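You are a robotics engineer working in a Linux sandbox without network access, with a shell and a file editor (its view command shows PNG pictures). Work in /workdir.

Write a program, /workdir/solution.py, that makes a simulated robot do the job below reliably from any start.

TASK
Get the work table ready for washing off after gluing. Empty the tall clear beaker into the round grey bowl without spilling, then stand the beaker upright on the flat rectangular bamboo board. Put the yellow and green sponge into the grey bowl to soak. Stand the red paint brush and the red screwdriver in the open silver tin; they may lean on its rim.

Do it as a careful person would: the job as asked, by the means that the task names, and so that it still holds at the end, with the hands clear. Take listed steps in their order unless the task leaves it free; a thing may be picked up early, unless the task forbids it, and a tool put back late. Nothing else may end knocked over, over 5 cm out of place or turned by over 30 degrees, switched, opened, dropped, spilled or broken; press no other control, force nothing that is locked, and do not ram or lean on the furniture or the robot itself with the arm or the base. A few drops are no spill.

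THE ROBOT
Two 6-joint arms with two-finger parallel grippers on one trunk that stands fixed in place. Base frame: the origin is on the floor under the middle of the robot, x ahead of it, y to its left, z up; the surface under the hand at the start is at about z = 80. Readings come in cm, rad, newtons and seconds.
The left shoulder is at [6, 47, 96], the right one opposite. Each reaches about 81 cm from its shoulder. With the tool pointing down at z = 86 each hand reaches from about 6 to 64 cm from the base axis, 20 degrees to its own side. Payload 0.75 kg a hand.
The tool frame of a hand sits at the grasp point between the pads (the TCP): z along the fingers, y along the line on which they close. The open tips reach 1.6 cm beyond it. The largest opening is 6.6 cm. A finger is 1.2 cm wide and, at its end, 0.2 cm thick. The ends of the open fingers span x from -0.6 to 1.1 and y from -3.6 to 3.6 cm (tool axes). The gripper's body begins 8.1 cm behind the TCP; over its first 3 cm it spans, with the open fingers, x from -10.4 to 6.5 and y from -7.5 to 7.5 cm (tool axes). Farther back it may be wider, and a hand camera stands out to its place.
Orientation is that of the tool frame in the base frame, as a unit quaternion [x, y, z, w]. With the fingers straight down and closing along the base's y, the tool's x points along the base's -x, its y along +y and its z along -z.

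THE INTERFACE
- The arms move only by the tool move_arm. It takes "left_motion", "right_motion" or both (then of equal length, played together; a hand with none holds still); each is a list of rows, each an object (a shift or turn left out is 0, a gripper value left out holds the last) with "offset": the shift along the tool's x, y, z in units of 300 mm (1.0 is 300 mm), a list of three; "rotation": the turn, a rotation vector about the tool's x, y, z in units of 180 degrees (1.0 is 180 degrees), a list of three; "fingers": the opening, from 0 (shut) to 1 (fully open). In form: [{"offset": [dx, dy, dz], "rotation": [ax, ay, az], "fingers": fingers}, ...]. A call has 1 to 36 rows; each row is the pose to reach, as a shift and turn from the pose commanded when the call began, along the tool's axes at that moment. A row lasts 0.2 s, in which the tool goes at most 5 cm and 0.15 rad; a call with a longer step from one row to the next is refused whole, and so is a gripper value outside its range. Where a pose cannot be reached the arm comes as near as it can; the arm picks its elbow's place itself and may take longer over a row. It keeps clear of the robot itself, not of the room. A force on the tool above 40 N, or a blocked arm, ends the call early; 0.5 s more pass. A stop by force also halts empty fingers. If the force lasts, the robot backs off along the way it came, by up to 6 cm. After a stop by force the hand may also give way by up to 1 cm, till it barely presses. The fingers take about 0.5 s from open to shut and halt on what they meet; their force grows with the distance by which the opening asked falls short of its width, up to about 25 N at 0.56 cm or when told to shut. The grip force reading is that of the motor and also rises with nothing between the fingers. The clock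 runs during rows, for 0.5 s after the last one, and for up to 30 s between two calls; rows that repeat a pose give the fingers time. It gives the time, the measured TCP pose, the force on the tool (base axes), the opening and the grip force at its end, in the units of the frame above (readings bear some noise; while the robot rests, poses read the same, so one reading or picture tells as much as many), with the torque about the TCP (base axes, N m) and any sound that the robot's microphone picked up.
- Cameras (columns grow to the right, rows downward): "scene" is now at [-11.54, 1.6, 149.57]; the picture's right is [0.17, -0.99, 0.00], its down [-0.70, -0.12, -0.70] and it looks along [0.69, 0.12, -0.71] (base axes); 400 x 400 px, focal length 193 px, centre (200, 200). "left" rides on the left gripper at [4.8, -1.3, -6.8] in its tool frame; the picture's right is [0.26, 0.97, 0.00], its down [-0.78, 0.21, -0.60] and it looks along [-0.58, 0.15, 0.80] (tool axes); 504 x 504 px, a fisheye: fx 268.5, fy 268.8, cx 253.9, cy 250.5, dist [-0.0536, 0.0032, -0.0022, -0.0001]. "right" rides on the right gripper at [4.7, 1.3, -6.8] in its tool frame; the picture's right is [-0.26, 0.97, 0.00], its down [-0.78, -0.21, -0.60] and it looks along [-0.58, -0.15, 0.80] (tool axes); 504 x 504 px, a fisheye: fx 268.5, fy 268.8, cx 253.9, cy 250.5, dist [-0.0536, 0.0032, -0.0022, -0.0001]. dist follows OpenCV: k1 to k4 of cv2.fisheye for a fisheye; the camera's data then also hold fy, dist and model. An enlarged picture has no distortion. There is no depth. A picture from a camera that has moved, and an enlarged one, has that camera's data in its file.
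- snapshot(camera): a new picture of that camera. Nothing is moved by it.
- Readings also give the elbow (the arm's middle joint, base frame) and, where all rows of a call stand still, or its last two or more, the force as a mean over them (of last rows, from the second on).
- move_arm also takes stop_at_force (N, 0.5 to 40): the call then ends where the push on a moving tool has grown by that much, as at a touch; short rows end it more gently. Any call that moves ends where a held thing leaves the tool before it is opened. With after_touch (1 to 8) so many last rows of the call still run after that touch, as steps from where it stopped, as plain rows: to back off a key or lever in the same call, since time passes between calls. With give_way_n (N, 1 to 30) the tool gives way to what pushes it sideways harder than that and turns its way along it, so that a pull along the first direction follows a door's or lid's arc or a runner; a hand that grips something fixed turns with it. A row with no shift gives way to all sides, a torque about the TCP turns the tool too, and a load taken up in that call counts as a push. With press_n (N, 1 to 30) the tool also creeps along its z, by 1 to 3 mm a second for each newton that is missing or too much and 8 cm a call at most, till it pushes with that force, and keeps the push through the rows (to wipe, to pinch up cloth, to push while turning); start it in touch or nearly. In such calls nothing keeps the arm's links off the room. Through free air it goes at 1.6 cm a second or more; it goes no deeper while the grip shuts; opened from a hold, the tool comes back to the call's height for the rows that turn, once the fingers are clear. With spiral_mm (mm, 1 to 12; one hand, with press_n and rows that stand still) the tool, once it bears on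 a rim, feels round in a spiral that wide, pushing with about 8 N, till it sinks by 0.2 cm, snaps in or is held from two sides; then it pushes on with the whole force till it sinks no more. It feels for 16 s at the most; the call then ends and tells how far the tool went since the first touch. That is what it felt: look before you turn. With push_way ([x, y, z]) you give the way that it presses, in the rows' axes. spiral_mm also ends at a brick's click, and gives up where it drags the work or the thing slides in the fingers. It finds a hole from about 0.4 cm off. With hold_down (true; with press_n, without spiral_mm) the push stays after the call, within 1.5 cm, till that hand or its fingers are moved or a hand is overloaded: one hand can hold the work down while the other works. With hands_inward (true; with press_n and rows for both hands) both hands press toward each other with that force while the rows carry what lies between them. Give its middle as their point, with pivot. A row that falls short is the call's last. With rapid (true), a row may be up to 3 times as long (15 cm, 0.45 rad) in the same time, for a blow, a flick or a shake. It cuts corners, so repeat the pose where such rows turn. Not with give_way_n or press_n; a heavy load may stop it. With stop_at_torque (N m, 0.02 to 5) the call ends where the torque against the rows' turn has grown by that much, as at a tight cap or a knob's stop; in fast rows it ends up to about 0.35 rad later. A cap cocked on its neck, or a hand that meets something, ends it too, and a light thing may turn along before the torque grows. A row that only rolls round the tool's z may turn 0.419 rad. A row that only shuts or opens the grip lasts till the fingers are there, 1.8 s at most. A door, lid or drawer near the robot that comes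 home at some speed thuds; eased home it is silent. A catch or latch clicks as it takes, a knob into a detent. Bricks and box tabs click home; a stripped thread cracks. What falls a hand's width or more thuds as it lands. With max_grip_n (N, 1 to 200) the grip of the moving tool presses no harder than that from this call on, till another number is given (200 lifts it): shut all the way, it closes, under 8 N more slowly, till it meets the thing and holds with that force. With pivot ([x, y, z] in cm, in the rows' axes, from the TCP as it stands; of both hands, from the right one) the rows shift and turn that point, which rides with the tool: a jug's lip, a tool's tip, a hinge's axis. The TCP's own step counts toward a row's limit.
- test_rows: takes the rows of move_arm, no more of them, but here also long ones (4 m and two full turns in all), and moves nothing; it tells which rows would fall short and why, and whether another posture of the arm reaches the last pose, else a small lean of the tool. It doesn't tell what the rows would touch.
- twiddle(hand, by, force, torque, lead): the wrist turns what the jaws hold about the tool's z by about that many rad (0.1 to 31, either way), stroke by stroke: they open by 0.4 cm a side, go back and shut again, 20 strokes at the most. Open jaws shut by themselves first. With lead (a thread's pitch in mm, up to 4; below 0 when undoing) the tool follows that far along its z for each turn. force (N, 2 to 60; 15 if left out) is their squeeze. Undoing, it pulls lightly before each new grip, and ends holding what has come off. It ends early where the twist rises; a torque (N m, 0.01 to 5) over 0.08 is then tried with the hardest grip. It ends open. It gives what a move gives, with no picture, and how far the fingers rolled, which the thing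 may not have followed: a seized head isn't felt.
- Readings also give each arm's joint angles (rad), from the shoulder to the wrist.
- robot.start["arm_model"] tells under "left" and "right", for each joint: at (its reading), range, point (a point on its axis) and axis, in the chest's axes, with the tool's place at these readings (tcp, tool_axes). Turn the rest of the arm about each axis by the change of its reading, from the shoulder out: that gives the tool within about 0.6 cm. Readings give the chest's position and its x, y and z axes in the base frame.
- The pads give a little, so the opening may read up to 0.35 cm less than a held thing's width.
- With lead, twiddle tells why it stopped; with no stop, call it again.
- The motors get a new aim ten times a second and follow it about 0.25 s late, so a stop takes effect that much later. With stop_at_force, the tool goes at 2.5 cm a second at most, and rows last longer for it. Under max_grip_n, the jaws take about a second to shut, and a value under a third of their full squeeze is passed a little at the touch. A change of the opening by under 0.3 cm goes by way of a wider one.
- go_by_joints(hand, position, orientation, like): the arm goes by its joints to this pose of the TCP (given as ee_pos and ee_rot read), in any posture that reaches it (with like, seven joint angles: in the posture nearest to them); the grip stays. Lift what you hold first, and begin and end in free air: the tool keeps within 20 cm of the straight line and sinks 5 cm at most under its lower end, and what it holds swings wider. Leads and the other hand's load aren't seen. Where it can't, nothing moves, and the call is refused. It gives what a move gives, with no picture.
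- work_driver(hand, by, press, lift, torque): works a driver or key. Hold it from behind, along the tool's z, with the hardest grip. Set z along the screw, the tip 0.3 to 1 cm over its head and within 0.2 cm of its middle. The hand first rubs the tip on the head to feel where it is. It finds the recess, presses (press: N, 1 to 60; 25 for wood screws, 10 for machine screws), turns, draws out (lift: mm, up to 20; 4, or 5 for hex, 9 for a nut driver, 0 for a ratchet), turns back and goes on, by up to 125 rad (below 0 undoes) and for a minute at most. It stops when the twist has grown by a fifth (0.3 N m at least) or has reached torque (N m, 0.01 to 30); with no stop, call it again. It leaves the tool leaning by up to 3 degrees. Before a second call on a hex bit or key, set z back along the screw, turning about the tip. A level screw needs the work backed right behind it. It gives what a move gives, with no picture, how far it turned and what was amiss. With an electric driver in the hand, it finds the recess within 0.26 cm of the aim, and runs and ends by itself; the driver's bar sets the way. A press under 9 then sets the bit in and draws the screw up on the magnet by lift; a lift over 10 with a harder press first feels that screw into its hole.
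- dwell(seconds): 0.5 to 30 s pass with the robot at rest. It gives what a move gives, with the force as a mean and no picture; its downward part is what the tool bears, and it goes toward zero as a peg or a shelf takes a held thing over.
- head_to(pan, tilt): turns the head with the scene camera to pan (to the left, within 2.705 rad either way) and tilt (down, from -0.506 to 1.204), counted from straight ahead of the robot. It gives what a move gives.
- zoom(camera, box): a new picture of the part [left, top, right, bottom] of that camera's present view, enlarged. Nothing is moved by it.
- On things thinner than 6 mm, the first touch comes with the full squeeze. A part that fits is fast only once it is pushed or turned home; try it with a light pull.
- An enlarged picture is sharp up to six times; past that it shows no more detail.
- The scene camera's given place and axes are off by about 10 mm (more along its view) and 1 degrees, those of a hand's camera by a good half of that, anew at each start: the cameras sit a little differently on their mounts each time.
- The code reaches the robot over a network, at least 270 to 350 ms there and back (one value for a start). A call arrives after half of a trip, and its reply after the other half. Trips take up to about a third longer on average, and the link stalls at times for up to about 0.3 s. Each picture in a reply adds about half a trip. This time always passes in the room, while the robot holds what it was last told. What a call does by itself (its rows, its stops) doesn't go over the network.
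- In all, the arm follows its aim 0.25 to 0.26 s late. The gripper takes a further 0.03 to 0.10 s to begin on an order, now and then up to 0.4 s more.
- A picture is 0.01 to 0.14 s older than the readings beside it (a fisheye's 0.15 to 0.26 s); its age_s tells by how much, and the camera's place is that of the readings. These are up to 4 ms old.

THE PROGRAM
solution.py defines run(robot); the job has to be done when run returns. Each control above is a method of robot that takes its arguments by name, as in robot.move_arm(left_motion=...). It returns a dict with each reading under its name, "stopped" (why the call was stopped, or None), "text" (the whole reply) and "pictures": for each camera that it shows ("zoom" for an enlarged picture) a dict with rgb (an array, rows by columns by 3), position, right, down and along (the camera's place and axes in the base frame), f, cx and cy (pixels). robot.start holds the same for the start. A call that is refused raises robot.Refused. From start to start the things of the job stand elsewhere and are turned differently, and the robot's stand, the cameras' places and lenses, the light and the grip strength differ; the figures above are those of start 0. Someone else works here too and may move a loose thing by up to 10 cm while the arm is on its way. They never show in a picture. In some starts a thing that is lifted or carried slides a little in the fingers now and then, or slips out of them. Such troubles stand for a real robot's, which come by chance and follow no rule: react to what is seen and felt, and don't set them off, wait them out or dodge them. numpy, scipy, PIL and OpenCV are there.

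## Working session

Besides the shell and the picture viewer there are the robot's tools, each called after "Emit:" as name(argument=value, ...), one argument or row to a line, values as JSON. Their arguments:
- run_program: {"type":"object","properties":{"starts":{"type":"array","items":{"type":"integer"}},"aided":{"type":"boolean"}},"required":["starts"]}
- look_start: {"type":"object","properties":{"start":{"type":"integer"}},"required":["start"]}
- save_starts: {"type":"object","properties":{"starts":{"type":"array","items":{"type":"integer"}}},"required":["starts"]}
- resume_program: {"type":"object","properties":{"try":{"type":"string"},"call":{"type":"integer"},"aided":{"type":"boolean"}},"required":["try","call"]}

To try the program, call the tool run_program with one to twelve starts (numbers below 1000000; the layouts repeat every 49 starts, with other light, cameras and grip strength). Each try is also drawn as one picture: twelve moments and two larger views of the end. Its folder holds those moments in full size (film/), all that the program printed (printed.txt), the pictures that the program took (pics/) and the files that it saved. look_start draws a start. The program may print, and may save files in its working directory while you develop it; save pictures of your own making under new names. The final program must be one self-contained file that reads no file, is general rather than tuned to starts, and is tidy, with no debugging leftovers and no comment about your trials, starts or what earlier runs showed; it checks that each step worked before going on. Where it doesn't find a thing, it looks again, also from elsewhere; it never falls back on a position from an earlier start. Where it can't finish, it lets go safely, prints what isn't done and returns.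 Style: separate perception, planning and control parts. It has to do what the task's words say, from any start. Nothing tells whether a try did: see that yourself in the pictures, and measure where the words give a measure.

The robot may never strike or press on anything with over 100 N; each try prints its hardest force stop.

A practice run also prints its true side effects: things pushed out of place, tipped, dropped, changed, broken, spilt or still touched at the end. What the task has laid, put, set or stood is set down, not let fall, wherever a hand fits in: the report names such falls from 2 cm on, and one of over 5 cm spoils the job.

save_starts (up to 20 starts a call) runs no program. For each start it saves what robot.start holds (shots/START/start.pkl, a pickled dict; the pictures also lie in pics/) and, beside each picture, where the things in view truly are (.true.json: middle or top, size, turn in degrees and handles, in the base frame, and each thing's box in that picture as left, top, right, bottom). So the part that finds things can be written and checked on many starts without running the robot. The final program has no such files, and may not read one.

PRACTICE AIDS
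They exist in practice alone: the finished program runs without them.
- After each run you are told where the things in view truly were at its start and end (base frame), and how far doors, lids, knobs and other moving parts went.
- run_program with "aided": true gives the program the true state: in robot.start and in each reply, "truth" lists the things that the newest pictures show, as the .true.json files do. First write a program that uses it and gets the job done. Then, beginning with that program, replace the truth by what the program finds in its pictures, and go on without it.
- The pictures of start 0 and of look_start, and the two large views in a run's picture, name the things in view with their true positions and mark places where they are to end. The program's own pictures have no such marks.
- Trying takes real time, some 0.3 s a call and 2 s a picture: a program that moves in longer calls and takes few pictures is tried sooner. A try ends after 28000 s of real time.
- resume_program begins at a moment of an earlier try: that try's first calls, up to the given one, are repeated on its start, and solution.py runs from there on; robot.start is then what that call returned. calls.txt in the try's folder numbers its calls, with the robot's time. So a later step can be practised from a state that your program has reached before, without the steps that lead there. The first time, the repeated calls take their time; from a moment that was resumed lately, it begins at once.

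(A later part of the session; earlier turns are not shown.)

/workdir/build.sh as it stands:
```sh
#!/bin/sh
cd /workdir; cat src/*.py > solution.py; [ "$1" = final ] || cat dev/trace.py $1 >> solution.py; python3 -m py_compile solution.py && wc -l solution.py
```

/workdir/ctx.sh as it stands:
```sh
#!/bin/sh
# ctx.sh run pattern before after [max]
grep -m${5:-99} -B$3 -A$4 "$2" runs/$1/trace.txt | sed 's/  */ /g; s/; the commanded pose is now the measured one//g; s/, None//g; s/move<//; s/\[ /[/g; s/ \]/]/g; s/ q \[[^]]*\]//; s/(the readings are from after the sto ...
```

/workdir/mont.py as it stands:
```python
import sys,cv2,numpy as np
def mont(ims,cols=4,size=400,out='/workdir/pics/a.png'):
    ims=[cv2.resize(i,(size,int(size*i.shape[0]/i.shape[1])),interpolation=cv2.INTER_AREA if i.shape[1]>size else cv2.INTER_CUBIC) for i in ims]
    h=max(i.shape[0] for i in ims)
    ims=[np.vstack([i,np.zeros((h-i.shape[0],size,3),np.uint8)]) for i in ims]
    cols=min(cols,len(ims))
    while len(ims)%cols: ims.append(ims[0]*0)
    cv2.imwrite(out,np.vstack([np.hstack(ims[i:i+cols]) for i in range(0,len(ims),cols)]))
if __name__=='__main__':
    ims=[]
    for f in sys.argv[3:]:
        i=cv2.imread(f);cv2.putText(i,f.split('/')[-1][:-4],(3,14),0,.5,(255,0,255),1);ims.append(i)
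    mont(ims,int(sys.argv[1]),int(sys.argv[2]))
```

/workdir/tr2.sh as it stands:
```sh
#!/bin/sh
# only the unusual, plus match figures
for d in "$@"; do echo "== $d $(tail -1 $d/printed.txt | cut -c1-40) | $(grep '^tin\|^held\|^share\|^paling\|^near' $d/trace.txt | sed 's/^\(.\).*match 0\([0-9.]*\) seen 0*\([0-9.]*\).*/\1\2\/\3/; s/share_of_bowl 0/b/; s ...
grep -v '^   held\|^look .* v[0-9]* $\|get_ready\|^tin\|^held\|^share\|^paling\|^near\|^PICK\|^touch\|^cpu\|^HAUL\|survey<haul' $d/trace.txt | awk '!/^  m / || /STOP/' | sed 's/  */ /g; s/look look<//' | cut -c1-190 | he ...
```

Emit:
run_program(
  starts=[1098,1016,1060,41,1013,1071,1007],
)

```text
start 1098: the program ran to its end; ended at 354 s after 180 calls; force stops 0; side effects: none; picture: runs/036_start1098/film.png
truly, at the start (base frame, cm): tall plastic beaker middle [45.7, 21.4, 86.0], turned -14.0 degrees; grey water bowl middle [60.0, 25.0, 83.0], turned -90.0 degrees; bamboo panel middle [54.7, 43.6, 80.9], turned 166.0 degrees; sponge middle [46.3, 6.6, 81.6]; paint brush middle [46.7, -4.7, 80.6], turned -5.0 degrees; brush tin middle [56.2, -15.1, 84.2], turned 153.0 degrees; grey sander stand middle [76.7, 176.6, 37.5], turned -90.0 degrees; red screwdriver middle [44.0, -28.8, 81.1], turned -133.0 degrees
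truly, at the end (base frame, cm): tall plastic beaker middle [54.7, 44.0, 87.9], turned 66.0 degrees; grey water bowl middle [60.0, 25.0, 83.0], turned -90.0 degrees; bamboo panel middle [54.7, 43.6, 80.9], turned 166.0 degrees; sponge middle [60.6, 24.7, 82.0]; paint brush middle [58.6, -13.5, 88.0], turned -148.0 degrees; brush tin middle [56.5, -14.9, 84.2], turned 154.0 degrees; grey sander stand middle [76.7, 176.6, 37.5], turned -90.0 degrees; red screwdriver middle [56.6, -15.2, 86.5], turned -155.0 degrees
truly, parts that move: front parallel clamp handle turns from -2880 (shut) to 2880 (open) degrees: 0 at the start, 0 to 0 on the way, 0 at the end; green trigger clamp jaw slides from 0 (shut) to 150 (open) mm: 120 at the start, 120 to 120 on the way, 120 at the end; green trigger clamp trigger turns from 0 (shut) to 22 (open) degrees: -0 at the start, -0 to -0 on the way, -0 at the end; green trigger clamp release button slides from 0 (shut) to 5 (open) mm: -0 at the start, -0 to -0 on the way, -0 at the end; front parallel clamp release button slides from 0 (shut) to 5 (open) mm: -0 at the start, -0 to -0 on the way, -0 at the end
The job is done.

start 1016: the program ran to its end; ended at 305 s after 171 calls; force stops 0; side effects: none; picture: runs/036_start1016/film.png
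truly, at the start (base frame, cm): tall plastic beaker middle [35.6, 26.5, 86.0], turned -145.0 degrees; grey water bowl middle [55.0, 30.0, 83.0], turned -90.0 degrees; bamboo panel middle [37.4, 47.7, 80.9], turned 89.0 degrees; sponge middle [47.0, 9.2, 81.6]; paint brush middle [34.1, -0.5, 80.6], turned -85.0 degrees; brush tin middle [49.1, -7.8, 84.2], turned 116.0 degrees; grey sander stand middle [71.7, 181.6, 37.5], turned -90.0 degrees; red screwdriver middle [35.4, -16.4, 81.1], turned -143.0 degrees
truly, at the end (base frame, cm): tall plastic beaker middle [37.7, 47.6, 87.9], turned -112.0 degrees; grey water bowl middle [55.0, 30.0, 83.0], turned -90.0 degrees; bamboo panel middle [37.4, 47.7, 80.9], turned 89.0 degrees; sponge middle [54.8, 29.2, 82.0]; paint brush middle [51.8, -9.7, 87.7], turned 149.0 degrees; brush tin middle [50.0, -8.5, 84.2], turned 127.0 degrees; red screwdriver middle [49.5, -7.3, 86.6], turned -152.0 degrees
truly, parts that move: long trigger clamp trigger turns from 0 (shut) to 22 (open) degrees: -0 at the start, -0 to -0 on the way, -0 at the end; green trigger clamp jaw slides from 0 (shut) to 150 (open) mm: 120 at the start, 120 to 120 on the way, 120 at the end; green trigger clamp trigger turns from 0 (shut) to 22 (open) degrees: -0 at the start, -0 to -0 on the way, -0 at the end; green trigger clamp release button slides from 0 (shut) to 5 (open) mm: -0 at the start, -0 to -0 on the way, -0 at the end; front parallel clamp handle turns from -2880 (shut) to 2880 (open) degrees: 0 at the start, 0 to 0 on the way, 0 at the end; front parallel clamp release button slides from 0 (shut) to 5 (open) mm: -0 at the start, -0 to -0 on the way, -0 at the end; front parallel clamp jaw slides from 0 (shut) to 600 (open) mm: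 444.9 at the start, 444.9 to 444.9 on the way, 444.9 at the end; side parallel clamp jaw slides from 0 (shut) to 660 (open) mm: 626.3 at the start, 626.3 to 626.3 on the way, 626.3 at the end
The job is done.

start 1060: the program ran to its end; ended at 405 s after 211 calls; force stops 0; side effects: none; picture: runs/036_start1060/film.png
truly, at the start (base frame, cm): tall plastic beaker middle [43.8, 30.1, 86.0], turned -178.0 degrees; grey water bowl middle [60.0, 30.0, 83.0], turned -90.0 degrees; bamboo panel middle [44.8, 46.7, 80.9], turned 174.0 degrees; sponge middle [54.5, 9.2, 81.6]; paint brush middle [43.7, -5.2, 80.6], turned 31.0 degrees; brush tin middle [58.0, -7.2, 84.2], turned 116.0 degrees; grey sander stand middle [76.7, 181.6, 37.5], turned -90.0 degrees; red screwdriver middle [47.6, -20.1, 81.1], turned 8.0 degrees
truly, at the end (base frame, cm): tall plastic beaker middle [45.0, 46.8, 87.9], turned -168.0 degrees; grey water bowl middle [60.0, 30.0, 83.0], turned -90.0 degrees; bamboo panel middle [44.8, 46.7, 80.9], turned 174.0 degrees; sponge middle [60.1, 30.2, 82.0]; paint brush middle [60.4, -5.4, 88.0], turned -141.0 degrees; brush tin middle [58.5, -6.9, 84.2], turned 117.0 degrees; red screwdriver middle [59.0, -7.8, 86.5], turned -160.0 degrees
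truly, parts that move: long trigger clamp trigger turns from 0 (shut) to 22 (open) degrees: -0 at the start, -0 to -0 on the way, -0 at the end; green trigger clamp jaw slides from 0 (shut) to 150 (open) mm: 120 at the start, 120 to 120 on the way, 120 at the end; green trigger clamp trigger turns from 0 (shut) to 22 (open) degrees: -0 at the start, -0 to -0 on the way, -0 at the end; green trigger clamp release button slides from 0 (shut) to 5 (open) mm: -0 at the start, -0 to -0 on the way, -0 at the end; front parallel clamp handle turns from -2880 (shut) to 2880 (open) degrees: 0 at the start, 0 to 0 on the way, 0 at the end; front parallel clamp release button slides from 0 (shut) to 5 (open) mm: -0 at the start, -0 to -0 on the way, -0 at the end; long trigger clamp jaw slides from 0 (shut) to 610 (open) mm: 444.8 at the start, 444.8 to 444.8 on the way, 444.8 at the end; front parallel clamp jaw slides from 0 (shut) to 600 (open) mm: 444.9 at the start, 444.9 to 444.9 on the way, 444.9 at the end
Trouble: the paint brush is no longer between the fingers.
The job is done.

start 41: the program ran to its end; ended at 316 s after 171 calls; force stops 0; side effects: none; picture: runs/036_start41/film.png
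truly, at the start (base frame, cm): tall plastic beaker middle [36.4, 18.3, 86.0], turned -73.0 degrees; grey water bowl middle [55.0, 25.0, 83.0], turned -90.0 degrees; bamboo panel middle [36.9, 37.5, 80.9], turned 99.0 degrees; sponge middle [41.5, 7.4, 81.6]; paint brush middle [43.0, -12.6, 80.6], turned 171.0 degrees; brush tin middle [50.9, -2.4, 84.2], turned 155.0 degrees; grey sander stand middle [71.7, 176.6, 37.5], turned -90.0 degrees; red screwdriver middle [46.2, -33.3, 81.1], turned -180.0 degrees; maple glue block middle [62.0, 5.0, 81.6], turned 0.0 degrees
truly, at the end (base frame, cm): tall plastic beaker middle [37.0, 37.5, 87.9], turned -47.0 degrees; grey water bowl middle [55.0, 25.0, 83.0], turned -90.0 degrees; bamboo panel middle [36.9, 37.5, 80.9], turned 99.0 degrees; sponge middle [54.7, 24.0, 82.0]; paint brush middle [53.2, -0.3, 87.8], turned -136.0 degrees; brush tin middle [51.4, -1.9, 84.2], turned 155.0 degrees; red screwdriver middle [51.6, -2.5, 86.6], turned -146.0 degrees; long trigger clamp jaw middle [26.3, 77.9, 107.8], slid to 44.48 (shut 0.0, open 61.0); front parallel clamp handle middle [31.3, 67.7, 84.4], turned to 0.0 degrees (shut -2880.0, open 2880.0)
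truly, parts that move: long trigger clamp trigger turns from 0 (shut) to 22 (open) degrees: -0 at the start, -0 to -0 on the way, -0 at the end; long trigger clamp jaw slides from 0 (shut) to 610 (open) mm: 444.8 at the start, 444.8 to 444.8 on the way, 444.8 at the end; front parallel clamp handle turns from -2880 (shut) to 2880 (open) degrees: 0 at the start, 0 to 0 on the way, 0 at the end; green trigger clamp jaw slides from 0 (shut) to 150 (open) mm: 120 at the start, 120 to 120 on the way, 120 at the end; green trigger clamp trigger turns from 0 (shut) to 22 (open) degrees: -0 at the start, -0 to -0 on the way, -0 at the end; green trigger clamp release button slides from 0 (shut) to 5 (open) mm: -0 at the start, -0 to -0 on the way, -0 at the end; front parallel clamp release button slides from 0 (shut) to 5 (open) mm: -0 at the start, -0 to -0 on the way, -0 at the end; vice jaw slides from 0 (shut) to 80 (open) mm: -0 at the start, -0 to -0 on the way, -0 at the end
The job is done.

start 1013: the program ran to its end; ended at 333 s after 206 calls; force stops 0; side effects: sponge on the floor; picture: runs/036_start1013/film.png
truly, at the start (base frame, cm): tall plastic beaker middle [41.0, 22.8, 86.0], turned 97.0 degrees; grey water bowl middle [55.0, 30.0, 83.0], turned -90.0 degrees; bamboo panel middle [42.3, 49.8, 80.9], turned -172.0 degrees; sponge middle [34.6, 10.0, 81.6]; paint brush middle [40.2, -1.4, 80.6], turned -163.0 degrees; brush tin middle [54.2, -6.9, 84.2], turned -2.0 degrees; grey sander stand middle [71.7, 181.6, 37.5], turned -90.0 degrees; red screwdriver middle [50.1, -23.2, 81.1], turned 19.0 degrees
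truly, at the end (base frame, cm): tall plastic beaker middle [42.7, 50.7, 87.9], turned 122.0 degrees; grey water bowl middle [55.0, 30.0, 83.0], turned -90.0 degrees; bamboo panel middle [42.3, 49.8, 80.9], turned -172.0 degrees; sponge middle [10.6, 71.1, 1.6]; paint brush middle [56.6, 5.1, 87.9], turned -124.0 degrees; brush tin middle [55.3, 3.0, 84.2], turned -1.0 degrees; red screwdriver middle [56.0, 2.4, 86.5], turned -146.0 degrees
truly, parts that move: long trigger clamp trigger turns from 0 (shut) to 22 (open) degrees: -0 at the start, -0 to -0 on the way, -0 at the end; green trigger clamp jaw slides from 0 (shut) to 150 (open) mm: 120 at the start, 120 to 120 on the way, 120 at the end; green trigger clamp trigger turns from 0 (shut) to 22 (open) degrees: -0 at the start, -0 to -0 on the way, -0 at the end; green trigger clamp release button slides from 0 (shut) to 5 (open) mm: -0 at the start, -0 to -0 on the way, -0 at the end; front parallel clamp handle turns from -2880 (shut) to 2880 (open) degrees: 0 at the start, 0 to 0 on the way, 0 at the end; front parallel clamp release button slides from 0 (shut) to 5 (open) mm: -0 at the start, -0 to -0 on the way, -0 at the end; front parallel clamp jaw slides from 0 (shut) to 600 (open) mm: 444.9 at the start, 444.9 to 444.9 on the way, 444.9 at the end
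Trouble: the sponge is not seen at the bowl.
Trouble: the sponge has not stayed at the bowl.
Trouble: the sponge has not stayed at the bowl.
Trouble: the sponge has not stayed at the bowl.
Trouble: the sponge has not stayed at the bowl.
Not done: see that everything has stayed in place.

start 1071: the program ran to its end; ended at 308 s after 167 calls; force stops 0; side effects: none; picture: runs/036_start1071/film.png
truly, at the start (base frame, cm): tall plastic beaker middle [38.1, 29.7, 86.0], turned -132.0 degrees; grey water bowl middle [55.0, 30.0, 83.0], turned -90.0 degrees; bamboo panel middle [38.7, 49.9, 80.9], turned -80.0 degrees; sponge middle [43.5, 10.0, 81.6]; paint brush middle [36.7, -5.5, 80.6], turned 55.0 degrees; brush tin middle [49.7, -11.5, 84.2], turned 94.0 degrees; red screwdriver middle [49.4, -28.3, 81.1], turned -175.0 degrees
truly, at the end (base frame, cm): tall plastic beaker middle [39.0, 49.2, 87.9], turned -97.0 degrees; grey water bowl middle [55.0, 30.0, 83.0], turned -90.0 degrees; bamboo panel middle [38.7, 49.9, 80.9], turned -80.0 degrees; sponge middle [54.7, 30.2, 82.0]; paint brush middle [51.9, -9.5, 87.8], turned -135.0 degrees; brush tin middle [50.3, -11.1, 84.2], turned 96.0 degrees; red screwdriver middle [50.8, -12.1, 86.5], turned -161.0 degrees
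truly, parts that move: long trigger clamp trigger turns from 0 (shut) to 22 (open) degrees: -0 at the start, -0 to -0 on the way, -0 at the end; green trigger clamp jaw slides from 0 (shut) to 150 (open) mm: 120 at the start, 120 to 120 on the way, 120 at the end; green trigger clamp trigger turns from 0 (shut) to 22 (open) degrees: -0 at the start, -0 to -0 on the way, -0 at the end; green trigger clamp release button slides from 0 (shut) to 5 (open) mm: -0 at the start, -0 to -0 on the way, -0 at the end; front parallel clamp handle turns from -2880 (shut) to 2880 (open) degrees: 0 at the start, 0 to 0 on the way, 0 at the end; front parallel clamp release button slides from 0 (shut) to 5 (open) mm: -0 at the start, -0 to -0 on the way, -0 at the end; long trigger clamp jaw slides from 0 (shut) to 610 (open) mm: 444.8 at the start, 444.8 to 444.8 on the way, 444.8 at the end; front parallel clamp jaw slides from 0 (shut) to 600 (open) mm: 444.9 at the start, 444.9 to 444.9 on the way, 444.9 at the end
The job is done.

start 1007: the program ran to its end; ended at 305 s after 168 calls; force stops 0; side effects: none; picture: runs/036_start1007/film.png
truly, at the start (base frame, cm): tall plastic beaker middle [41.4, 22.5, 86.0], turned -98.0 degrees; grey water bowl middle [55.0, 25.0, 83.0], turned -90.0 degrees; bamboo panel middle [41.1, 44.4, 80.9], turned 82.0 degrees; sponge middle [37.6, 5.2, 81.6]; paint brush middle [37.2, -7.8, 80.6], turned 142.0 degrees; brush tin middle [51.5, -8.6, 84.2], turned -73.0 degrees; grey sander stand middle [71.7, 176.6, 37.5], turned -90.0 degrees; red screwdriver middle [48.9, -35.0, 81.1], turned -114.0 degrees
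truly, at the end (base frame, cm): tall plastic beaker middle [41.1, 44.5, 87.9], turned -79.0 degrees; grey water bowl middle [55.0, 25.0, 83.0], turned -90.0 degrees; bamboo panel middle [41.1, 44.4, 80.9], turned 82.0 degrees; sponge middle [55.7, 25.0, 82.0]; paint brush middle [53.8, -6.3, 87.9], turned -131.0 degrees; brush tin middle [52.1, -8.1, 84.2], turned -71.0 degrees; red screwdriver middle [52.7, -8.8, 86.5], turned -153.0 degrees; long trigger clamp jaw middle [26.3, 77.9, 107.8], slid to 44.48 (shut 0.0, open 61.0); front parallel clamp handle middle [31.3, 67.7, 84.4], turned to 0.0 degrees (shut -2880.0, open 2880.0)
truly, parts that move: long trigger clamp jaw slides from 0 (shut) to 610 (open) mm: 444.8 at the start, 444.8 to 444.8 on the way, 444.8 at the end; front parallel clamp handle turns from -2880 (shut) to 2880 (open) degrees: 0 at the start, 0 to 0 on the way, 0 at the end; green trigger clamp jaw slides from 0 (shut) to 150 (open) mm: 120 at the start, 120 to 120 on the way, 120 at the end; green trigger clamp release button slides from 0 (shut) to 5 (open) mm: -0 at the start, -0 to -0 on the way, -0 at the end; green trigger clamp trigger turns from 0 (shut) to 22 (open) degrees: -0 at the start, -0 to -0 on the way, -0 at the end; front parallel clamp release button slides from 0 (shut) to 5 (open) mm: -0 at the start, -0 to -0 on the way, -0 at the end; front parallel clamp jaw slides from 0 (shut) to 600 (open) mm: 444.9 at the start, 444.9 to 444.9 on the way, 444.9 at the end
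The job is done.
```

```bash
cd /workdir && ./tr2.sh runs/030_* ; python3 mont.py 4 400 runs/030_start{1098,1016,1060,41}/v0[12]_look.jpg
```

```text
== runs/030_*  |  tail: cannot open 'runs/030_*/printed.txt' for reading: No such file or directory
grep: runs/030_*/trace.txt: No such file or directory
tail: cannot open 'runs/030_*/trace.txt' for reading: No such file or directory
grep: runs/030_*/trace.txt: No such file or directory
[ WARN:0@0.008] global loadsave.cpp:275 findDecoder imread_('runs/030_start1098/v0[12]_look.jpg'): can't open/read file: check file path/integrity
[ WARN:0@0.010] global loadsave.cpp:275 findDecoder imread_('runs/030_start1016/v0[12]_look.jpg'): can't open/read file: check file path/integrity
[ WARN:0@0.010] global loadsave.cpp:275 findDecoder imread_('runs/030_start1060/v0[12]_look.jpg'): can't open/read file: check file path/integrity
[ WARN:0@0.010] global loadsave.cpp:275 findDecoder imread_('runs/030_start41/v0[12]_look.jpg'): can't open/read file: check file path/integrity
Traceback (most recent call last):
  File "/workdir/mont.py", line 13, in <module>
    mont(ims,int(sys.argv[1]),int(sys.argv[2]))
    ~~~~^^^^^^^^^^^^^^^^^^^^^^^^^^^^^^^^^^^^^^^
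  File "/workdir/mont.py", line 3, in mont
    ims=[cv2.resize(i,(size,int(size*i.shape[0]/i.shape[1])),interpolation=cv2.INTER_AREA if i.shape[1]>size else cv2.INTER_CUBIC) for i in ims]
                                     ^^^^^^^
AttributeError: 'NoneType' object has no attribute 'shape'
```

View /workdir/pics/a.png

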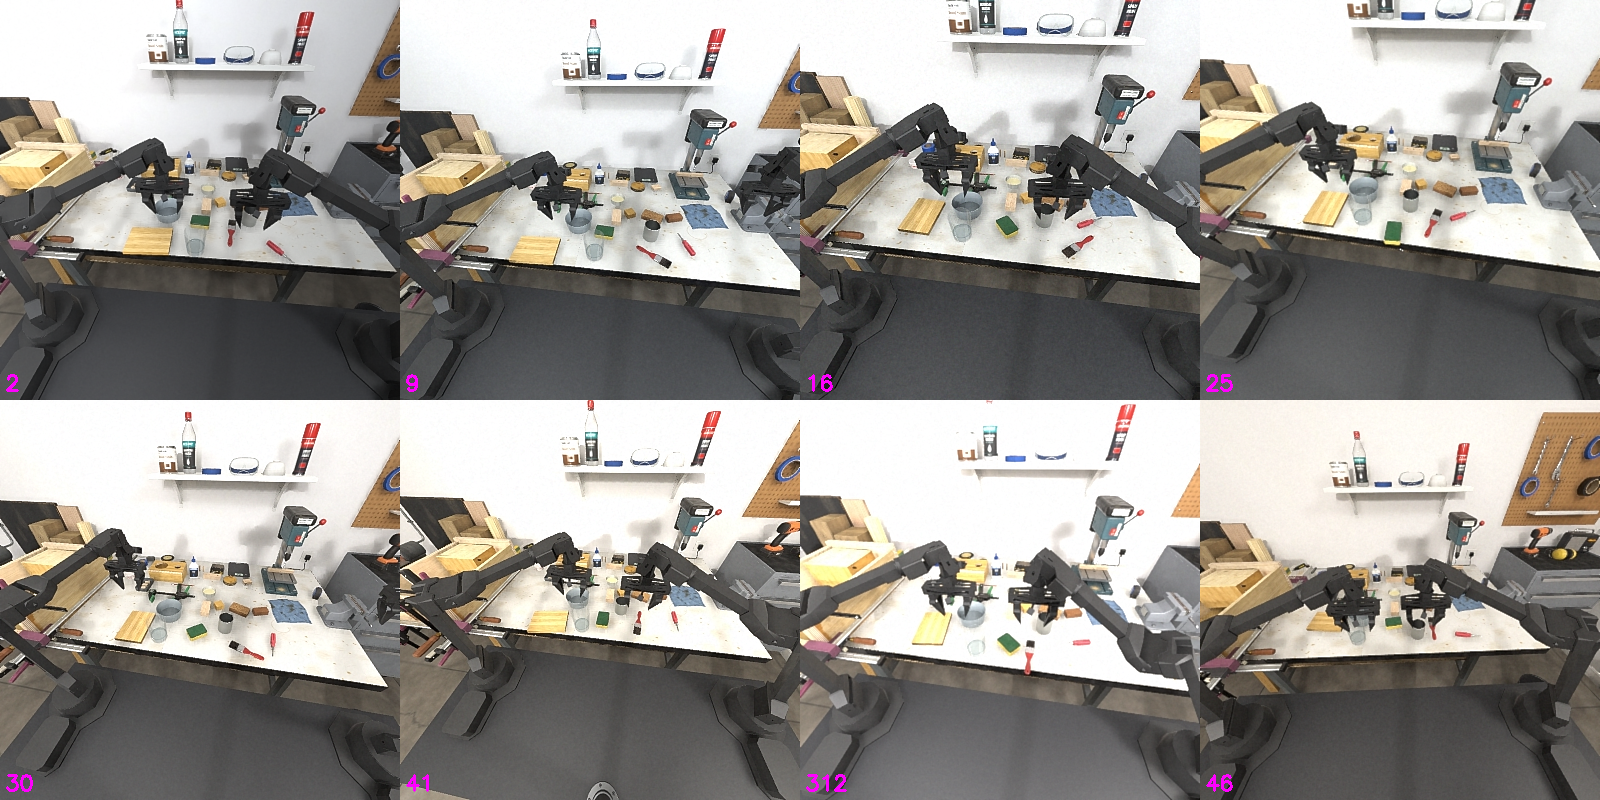

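```bash
cd /workdir && ./tr2.sh runs/036_* ; W=200 ./ctx.sh 036_start1013 'PICK sponge' 0 36 1
```

```text
== runs/036_start1007 The job is done. | p.52 n.98/.90 b.27 h.74/.75 t.85/.53 h.89/.60 t.71/.59 t.73/.39 b.26 p.52  cpu 15
== runs/036_start1013 Not done: see that everything has stayed | p.52 n.98/1.00 n.97/1.00 b.23 h.77/.64 t.81/.51 h.82/.64 t.83/.45 t.75/.26 b.0 b.0 b.0 t.76/.53 t.76/.53 t.76/.53 t.76/.53  cpu 21
weak tin v23 0.09 0.98
unmoved<bring v23 [('tin', [54.8, 2.6, 84.2], 0)]
TROUBLE the sponge is not seen at the bowl
TROUBLE the sponge has not stayed at the bowl
TROUBLE the sponge has not stayed at the bowl
TROUBLE the sponge has not stayed at the bowl
TROUBLE the sponge has not stayed at the bowl
== runs/036_start1016 The job is done. | p.5 n.98/.94 b.2 h.76/.72 t.82/.57 h.87/.66 t.84/.32 t.78/.40 b.22 p.48  cpu 16
== runs/036_start1060 The job is done. | p.54 n.97/.77 b.21 h.70/.77 t.87/.55 h.80/.65 t.50/.61 t.69/.38 b.22 p.53  cpu 23
 m r 202.5 move<pick_up<take [39.2 -7.9 92.7] err [ 0.24 0.09 -0.04] F [7. 6. 5.] w 0.0 21.0 sp 53.9 STOP stopped in row 6 (right hand): the held thing left the tool; 
TROUBLE the paint brush is no longer between the fingers
survey<recover v27 [('paint brush', [43.6, -6.3, 80.6], 36)]
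weak paint brush v32 0.00 0.63
unmoved<pick_up v32 [('paint brush', [44.7, 1.5, 80.6], 44)]
== runs/036_start1071 The job is done. | p.5 n.97/.99 b.28 h.73/.87 t.76/.58 h.81/.90 t.75/.56 t.68/.42 b.29 p.47  cpu 15
== runs/036_start1098 The job is done. | p.54 n.96/.71 b.17 h.74/.84 t.85/.56 h.83/.61 t.89/.51 t.78/.52 b.17 p.52  cpu 23
== runs/036_start41 The job is done. | p.49 n.97/.93 b.2 h.80/.73 t.85/.53 h.83/.67 t.58/.56 t.67/.41 b.19 p.49  cpu 15
PICK sponge left cost 0.5 lean [-0. 0.]
 m l 90.1 travel<pick_up [34.6 9.8 93.3] err [0.14 -0.03 -0.11] F [-10. 14. -1.] w 6.58 0.0 sp 50.1 
look look<unmoved<pick_up v13 
 m l 93.2 pick_up<take [34.6 9.8 86.5] err [-0.11 0.01 -0.12] F [2. -2. 6.] w 6.58 0.0 sp 48.0 
look look<unmoved<pick_up v14 
 m l 96.5 shift<straddle [33.6 9.5 86.4] err [-0.11 -0.02 0.19] F [10. -17. -4.] w 6.58 0.0 sp 45.8 
near ['v15'] sponge match 0.98 seen 1.00 [34.9 10.8 81.7] tilt 1 
 m l 98.6 shift<straddle [33.9 10.1 86.4] err [-0.04 0.14 0.3] F [7. -13. -5.] w 6.58 0.1 sp 45.8 
near ['v16'] sponge match 0.97 seen 1.00 [35. 10.9 81.6] tilt 4 
 m l 101.1 shift<straddle [33.9 10.1 84.6] err [0.06 0.13 -0.03] F [2. -4. 6.] w 6.58 0.1 sp 45.7 
 m l 102.8 shift<straddle [34.9 10.4 84.5] err [0.07 -0.16 0.08] F [-8. 11. 1.] w 6.58 0.1 sp 46.1 
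 m l 105.3 shift<straddle [36.2 10.8 83.6] err [0.06 -0.17 0.08] F [-8. 9. 1.] w 6.58 0.0 sp 48.3 
 m l 106.7 shift<pick_up [36.2 10.8 82.3] err [-0.1 0.12 -0.03] F [3. -4. 6.] w 6.58 0.2 sp 47.9 
 m l 109.5 grip<pick_up<take [36.2 10.8 82.3] err [-0.06 0.2 -0.24] F [-2. 0. 5.] w 5.39 4.3 sp 47.9 
 m l 110.6 grip<pick_up<take [36.2 10.8 82.3] err [-0.06 0.21 -0.25] F [-2. 1. 4.] w 5.39 4.3 sp 47.9 
 m l 113.2 shift<pick_up [36.2 10.8 86.5] err [0.2 -0.11 0.33] F [0. 0. -9.] w 5.25 4.1 sp 48.9 
 m l 115.2 pick_up<take [34.6 9.8 93.3] err [-0.1 -0.15 0.38] F [-1. 1. -10.] w 5.25 3.7 sp 50.0 
 m l 120.7 travel<bring [55.1 29.9 93.9] err [0.03 -0.03 0.16] F [-13. 3. -1.] w 5.25 3.9 sp 55.1 
look look<unmoved<bring v17 
 m l 124.0 shift<let_go [55.1 29.9 87.9] err [-0.04 0.12 -0.11] F [4. -0. 6.] w 5.25 4.1 sp 53.2 
 m l 125.8 shift<let_go [55.3 29.8 85.4] err [-0.08 0.11 -0.07] F [4. -0. 6.] w 5.25 4.1 sp 53.0 
 m l 127.2 shift<let_go [55.3 29.8 84.1] err [-0.07 0.08 -0.09] F [4. -1. 5.] w 5.25 4.7 sp 52.8 
look look<stayed<let_go v18 
 m l 128.9 shift<touch_down [55.3 29.8 83.8] err [-0.09 0.07 -0.12] F [5. -1. 6.] w 5.25 3.9 sp 52.7 
 m l 130.1 shift<touch_down [55.3 29.8 83.5] err [-0.13 0.06 -0.17] F [-0. -0. 6.] w 5.25 4.6 sp 52.7 
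 m l 131.2 shift<touch_down [55.3 29.8 83.2] err [-0.08 0.03 -0.1] F [4. -1. 7.] w 5.25 3.7 sp 52.7 
 m l 132.4 shift<touch_down [55.3 29.8 82.9] err [-0.13 0.04 -0.07] F [4. -2. 5.] w 5.25 4.0 sp 52.6 
touch False 82.88 80.56
 m l 134.2 open<let_go<soak_sponge [55.3 29.8 82.9] err [-0.15 0.04 -0.12] F [6. -2. 1.] w 6.09 1.3 sp 52.6 
 m l 136.2 open<let_go<soak_sponge [55.3 29.8 82.9] err [-0.17 0.05 -0.13] F [7. -2. 1.] w 6.58 0.0 sp 52.5 
 m l 139.0 soak_sponge<put_away [55.1 29.9 93.9] err [0.02 0.04 0.46] F [-1. -1. -9.] w 6.58 0.0 sp 55.0 
look look<in_place<confirm v19 
share_of_bowl 0.23
PICK paint brush right cost 2.6 lean [-24. -0.]
 m l 143.8 travel<step_aside [24. 36. 114.] err [-0.05 -0.15 -0.03] F [10. -4. 7.] w 6.58 0.0 sp 43.5 
 m r 149.3 travel<pick_up [44. -1.2 93.] err [-0.07 0.27 0.33] F [-11. -16. -1.] w 4.41 0.2 sp 55.2 ['heard: thud, thud'] 
look look<unmoved<pick_up v20 
```

View /workdir/runs/036_start1013/film.png

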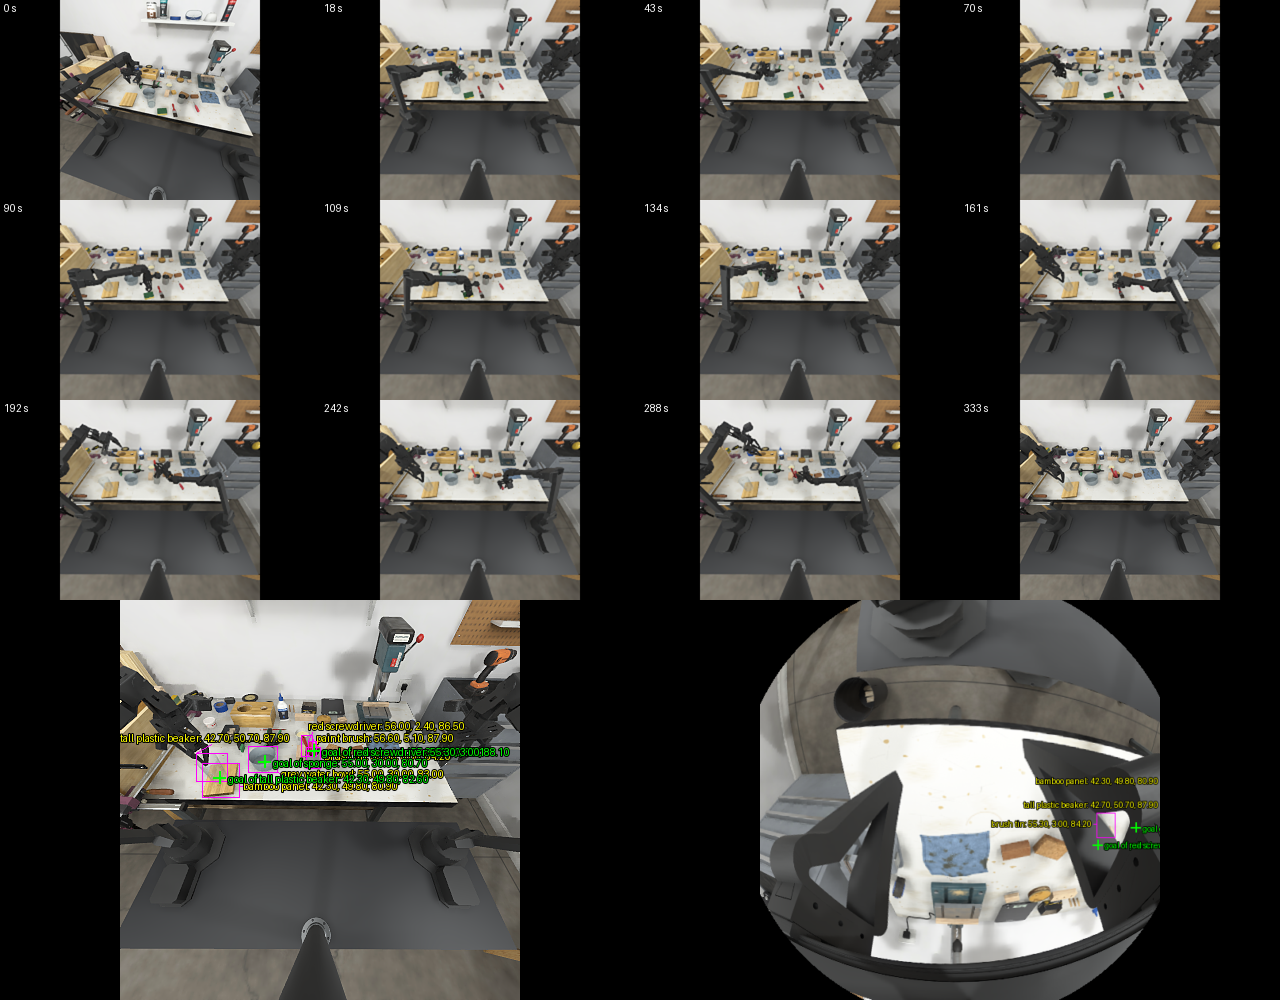

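```bash
cd /workdir && grep -n -A3 "^.* 139.0 s" runs/036_start1013/calls.txt; ls runs/036_start1013/pics/*.png | sed 's/.*\///' | sed -n 14,30p | tr '\n' ' '; python3 mont.py 3 520 runs/036_start1013/v1[6-9]_*.jpg runs/036_start1007/v1[78]_look.jpg
```

```text
73:73 139.0 s move_arm
74-74 139.3 s zoom
75-75 143.8 s move_arm
76-76 149.3 s move_arm
026_zoom.png 028_zoom.png 038_zoom.png 043_zoom.png 054_zoom.png 057_zoom.png 058_left.png 060_zoom.png 063_left.png 065_left.png 078_zoom.png 083_zoom.png 092_zoom.png 096_zoom.png 099_zoom.png 101_zoom.png 115_zoom.png 
```

View /workdir/pics/a.png

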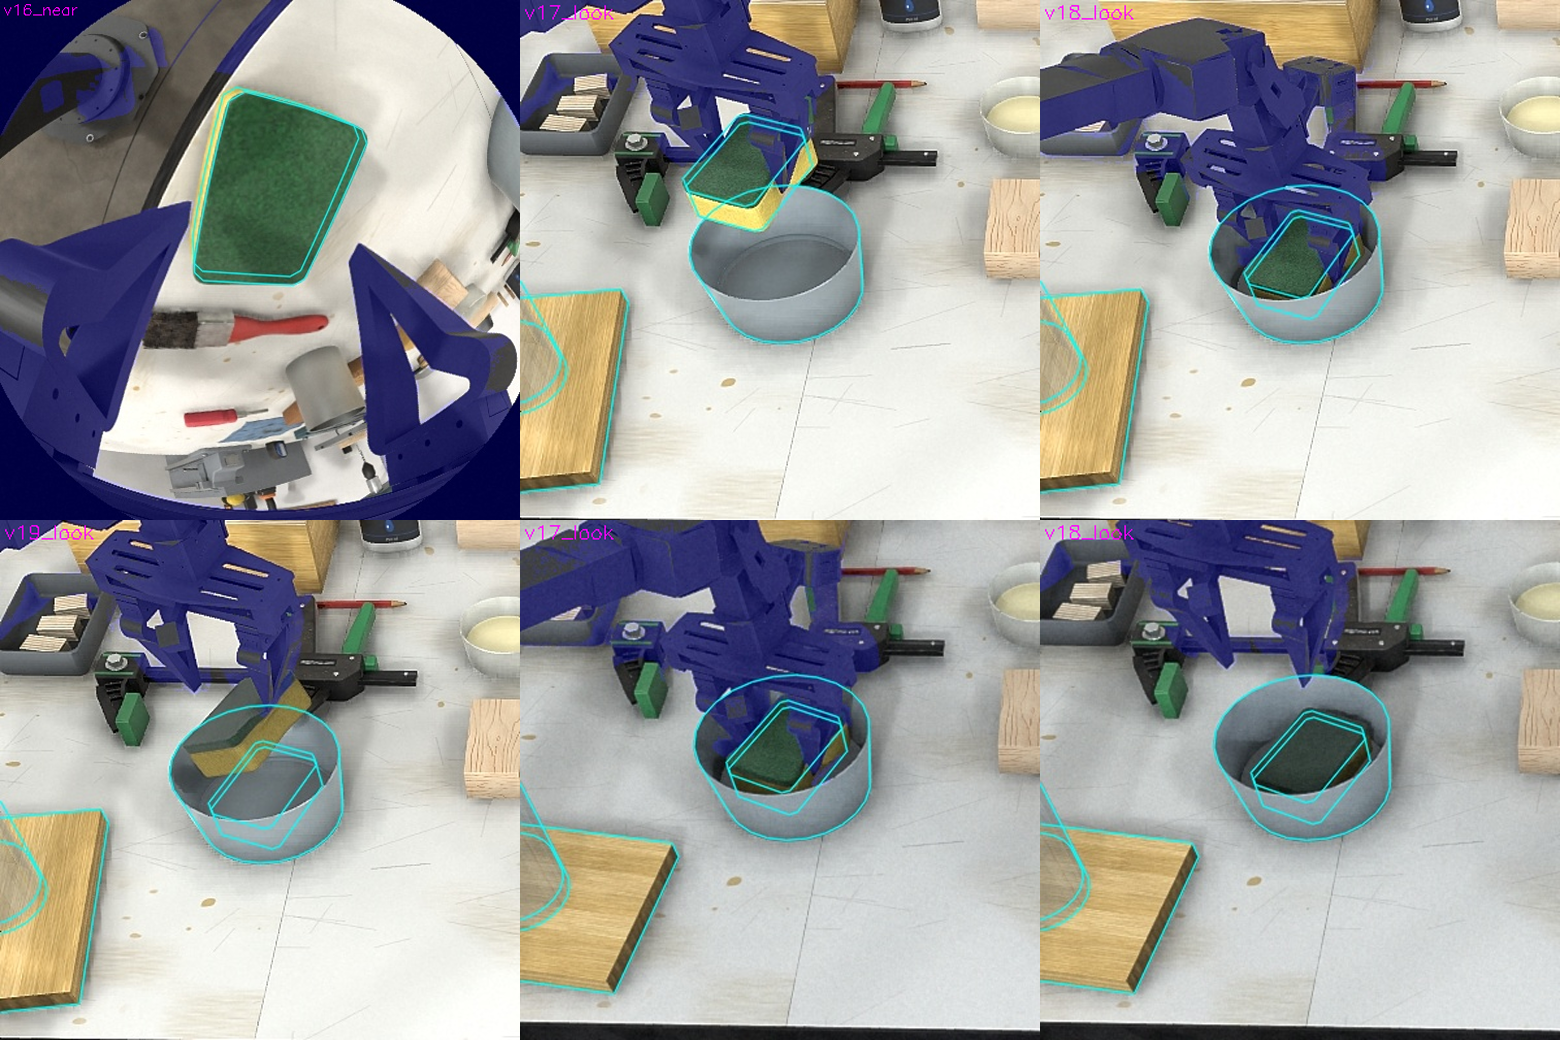

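```bash
cd /workdir && sed -n 66,74p runs/036_start1013/calls.txt; cat > dev/exp_stick.py <<'EOF'

def _run(robot):
    def show(r, tag):
        p = robot.snapshot(camera="left")
        cv2.imwrite(f"h_{tag}.png", p["pictures"]["left"]["rgb"][..., ::-1])
        t = [t for t in p["truth"] if t["name"] == "sponge"]
        print(tag, r["clock"], r["left_ee_pos"], r["left_grip_width"], r["left_grasp_force"], [{k: v for k, v in x.items() if k not in ("name", "box", "boxes")} for x in t])
    show(robot.start, "0")
    for i in range(1, 6):
        r = robot.move_arm(left_motion=[{"offset": [0, 0, -1.2 * k / 30]} for k in (1, 2)])
        show(r, str(i))
    for i in range(6, 9):
        show(robot.dwell(seconds=4), str(i))
EOF
./build.sh dev/exp_stick.py
```

```text
66 127.4 s zoom
67 128.9 s move_arm
68 130.1 s move_arm
69 131.2 s move_arm
70 132.4 s move_arm
71 134.2 s move_arm
72 136.2 s move_arm
73 139.0 s move_arm
74 139.3 s zoom
1807 solution.py
```

Emit:
resume_program(
  try="036_start1013",
  call=72,
  aided=true,
)

```text
start 1013: the program ran to its end; ended at 161 s after 17 calls; force stops 0; side effects: none; picture: runs/037_start1013/film.png
truly, at the start (base frame, cm): tall plastic beaker middle [41.0, 22.8, 86.0], turned 97.0 degrees; grey water bowl middle [55.0, 30.0, 83.0], turned -90.0 degrees; bamboo panel middle [42.3, 49.8, 80.9], turned -172.0 degrees; sponge middle [34.6, 10.0, 81.6]; paint brush middle [40.2, -1.4, 80.6], turned -163.0 degrees; brush tin middle [54.2, -6.9, 84.2], turned -2.0 degrees; grey sander stand middle [71.7, 181.6, 37.5], turned -90.0 degrees; red screwdriver middle [50.1, -23.2, 81.1], turned 19.0 degrees
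truly, at the end (base frame, cm): tall plastic beaker middle [42.7, 50.7, 87.9], turned 122.0 degrees; grey water bowl middle [55.0, 30.0, 83.0], turned -90.0 degrees; bamboo panel middle [42.3, 49.8, 80.9], turned -172.0 degrees; sponge middle [54.7, 29.1, 82.0]; paint brush middle [40.2, -1.4, 80.6], turned -163.0 degrees; brush tin middle [54.2, -6.9, 84.2], turned -2.0 degrees; red screwdriver middle [50.1, -23.2, 81.1], turned 19.0 degrees; green trigger clamp jaw middle [73.2, 29.3, 81.4], slid to 12.0 (shut 0.0, open 15.0); green trigger clamp release button middle [73.7, 23.1, 81.4], slid to -0.0 (shut 0.0, open 0.5); green trigger clamp middle [68.5, 34.0, 81.7], turned -90.0 degrees; maple glue block middle [62.0, 10.0, 81.6], turned 0.0 degrees; green trigger clamp trigger middle [78.4, 25.1, 81.3], turned to -0.0 degrees (shut 0.0, open 22.0); bamboo glue block middle [66.0, 2.5, 81.6], turned -62.0 degrees; glue dish middle [78.0, 10.0, 81.7], turned -90.0 degrees; pencil middle [85.0, 30.0, 80.4], turned -87.0 degrees; plywood offcut middle [76.0, 56.2, 81.1], turned -99.0 degrees
truly, parts that move: long trigger clamp trigger turns from 0 (shut) to 22 (open) degrees: -0 at the start, -0 to -0 on the way, -0 at the end; green trigger clamp jaw slides from 0 (shut) to 150 (open) mm: 120 at the start, 120 to 120 on the way, 120 at the end; green trigger clamp trigger turns from 0 (shut) to 22 (open) degrees: -0 at the start, -0 to -0 on the way, -0 at the end; front parallel clamp handle turns from -2880 (shut) to 2880 (open) degrees: 0 at the start, 0 to 0 on the way, 0 at the end; front parallel clamp release button slides from 0 (shut) to 5 (open) mm: -0 at the start, -0 to -0 on the way, -0 at the end; long trigger clamp jaw slides from 0 (shut) to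 610 (open) mm: 444.8 at the start, 444.8 to 444.8 on the way, 444.8 at the end; green trigger clamp release button slides from 0 (shut) to 5 (open) mm: -0 at the start, -0 to -0 on the way, -0 at the end
0 136.2 [55.16, 29.81, 82.84] 6.58 0.1 [{'centre': [54.9, 29.6, 82.0], 'corners': [[60.2, 30.9, 82.1], [51.7, 33.9, 80.7], [49.7, 28.3, 82.1], [58.2, 25.3, 83.3]], 'top_z': 83.6}]
1 137.8 [54.66, 30.04, 83.22] 6.58 0.0 [{'centre': [54.9, 29.6, 82.0], 'corners': [[60.2, 30.9, 80.7], [51.7, 33.9, 83.3], [49.7, 28.3, 80.7], [58.1, 25.3, 82.1]], 'top_z': 83.6}]
2 139.4 [54.57, 30.06, 85.01] 6.58 0.0 [{'centre': [54.9, 29.6, 82.0], 'corners': [[60.2, 30.9, 82.1], [51.7, 33.9, 83.3], [49.7, 28.3, 83.3], [58.1, 25.3, 83.3]], 'top_z': 83.6}]
3 141.1 [54.68, 30.01, 87.32] 6.58 0.2 [{'centre': [54.7, 29.1, 82.0], 'corners': [[59.9, 30.6, 83.3], [51.3, 33.3, 83.3], [49.5, 27.6, 83.3], [58.1, 24.9, 83.3]], 'top_z': 83.6}]
4 142.6 [54.79, 29.96, 89.77] 6.58 0.0 [{'centre': [54.7, 29.1, 82.0], 'corners': [[59.9, 30.6, 83.3], [51.3, 33.3, 83.3], [49.5, 27.6, 83.3], [58.1, 24.9, 83.3]], 'top_z': 83.6}]
5 144.2 [54.94, 29.92, 92.06] 6.58 0.1 [{'centre': [54.7, 29.1, 82.0], 'corners': [[59.9, 30.6, 83.3], [51.3, 33.3, 83.3], [49.5, 27.6, 83.3], [58.1, 24.9, 83.3]], 'top_z': 83.6}]
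6 149.4 [55.0, 29.92, 92.35] 6.58 0.0 [{'centre': [54.7, 29.1, 82.0], 'corners': [[59.9, 30.6, 83.3], [51.3, 33.3, 83.3], [49.5, 27.6, 83.3], [58.1, 24.9, 83.3]], 'top_z': 83.6}]
7 154.6 [55.07, 29.93, 92.56] 6.58 0.0 [{'centre': [54.7, 29.1, 82.0], 'corners': [[59.9, 30.6, 83.3], [51.3, 33.3, 83.3], [49.5, 27.6, 83.3], [58.1, 24.9, 83.3]], 'top_z': 83.6}]
8 159.8 [55.08, 29.91, 92.7] 6.58 0.1 [{'centre': [54.7, 29.1, 82.0], 'corners': [[59.9, 30.6, 83.3], [51.3, 33.3, 83.3], [49.5, 27.6, 83.3], [58.1, 24.9, 83.3]], 'top_z': 83.6}]
```

```bash
cd /workdir && cat > dev/exp_stick.py <<'EOF'

def _run(robot):
    def show(r, tag):
        p = robot.snapshot(camera="left")
        cv2.imwrite(f"h_{tag}.png", p["pictures"]["left"]["rgb"][..., ::-1])
        t = [t for t in p["truth"] if t["name"] == "sponge"]
        print(tag, r["clock"], r["left_ee_pos"], r["left_grip_width"], r["left_grasp_force"], [(x["centre"], x["top_z"]) for x in t])
    show(robot.start, "0")
    for i in range(1, 3):
        show(robot.dwell(seconds=6), str(i))
EOF
./build.sh dev/exp_stick.py
```

```text
1804 solution.py
```

Emit:
resume_program(
  try="036_start1013",
  call=73,
  aided=true,
)

```text
start 1013: the program ran to its end; ended at 154 s after 5 calls; force stops 0; side effects: sponge is still touched; picture: runs/038_start1013/film.png
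truly, at the start (base frame, cm): tall plastic beaker middle [41.0, 22.8, 86.0], turned 97.0 degrees; grey water bowl middle [55.0, 30.0, 83.0], turned -90.0 degrees; bamboo panel middle [42.3, 49.8, 80.9], turned -172.0 degrees; sponge middle [34.6, 10.0, 81.6]; paint brush middle [40.2, -1.4, 80.6], turned -163.0 degrees; brush tin middle [54.2, -6.9, 84.2], turned -2.0 degrees; grey sander stand middle [71.7, 181.6, 37.5], turned -90.0 degrees; red screwdriver middle [50.1, -23.2, 81.1], turned 19.0 degrees
truly, at the end (base frame, cm): tall plastic beaker middle [42.7, 50.7, 87.9], turned 122.0 degrees; grey water bowl middle [55.0, 30.0, 83.0], turned -90.0 degrees; bamboo panel middle [42.3, 49.8, 80.9], turned -172.0 degrees; sponge middle [54.7, 29.2, 91.0]; paint brush middle [40.2, -1.4, 80.6], turned -163.0 degrees; brush tin middle [54.2, -6.9, 84.2], turned -2.0 degrees; red screwdriver middle [50.1, -23.2, 81.1], turned 19.0 degrees; green trigger clamp jaw middle [73.2, 29.3, 81.4], slid to 12.0 (shut 0.0, open 15.0); green trigger clamp release button middle [73.7, 23.1, 81.4], slid to -0.0 (shut 0.0, open 0.5); green trigger clamp middle [68.5, 34.0, 81.7], turned -90.0 degrees; maple glue block middle [62.0, 10.0, 81.6], turned 0.0 degrees; green trigger clamp trigger middle [78.4, 25.1, 81.3], turned to -0.0 degrees (shut 0.0, open 22.0); bamboo glue block middle [66.0, 2.5, 81.6], turned -62.0 degrees; pencil middle [85.0, 30.0, 80.4], turned -87.0 degrees; glue dish middle [78.0, 10.0, 81.7], turned -90.0 degrees; plywood offcut middle [76.0, 56.2, 81.1], turned -99.0 degrees
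truly, parts that move: green trigger clamp jaw slides from 0 (shut) to 150 (open) mm: 120 at the start, 120 to 120 on the way, 120 at the end; green trigger clamp release button slides from 0 (shut) to 5 (open) mm: -0 at the start, -0 to -0 on the way, -0 at the end; green trigger clamp trigger turns from 0 (shut) to 22 (open) degrees: -0 at the start, -0 to -0 on the way, -0 at the end
0 139.0 [55.16, 29.96, 94.37] 6.58 0.1 [([54.6, 29.3, 90.4], 93.2)]
1 146.2 [55.21, 30.0, 94.77] 6.58 0.1 [([54.7, 29.2, 90.8], 93.6)]
2 153.4 [55.26, 29.99, 94.98] 6.58 0.1 [([54.7, 29.2, 91.0], 93.8)]
```

```bash
cd /workdir && python3 mont.py 3 504 runs/037_start1013/h_[023].png runs/038_start1013/h_[012].png
```

```text
(no output)
```

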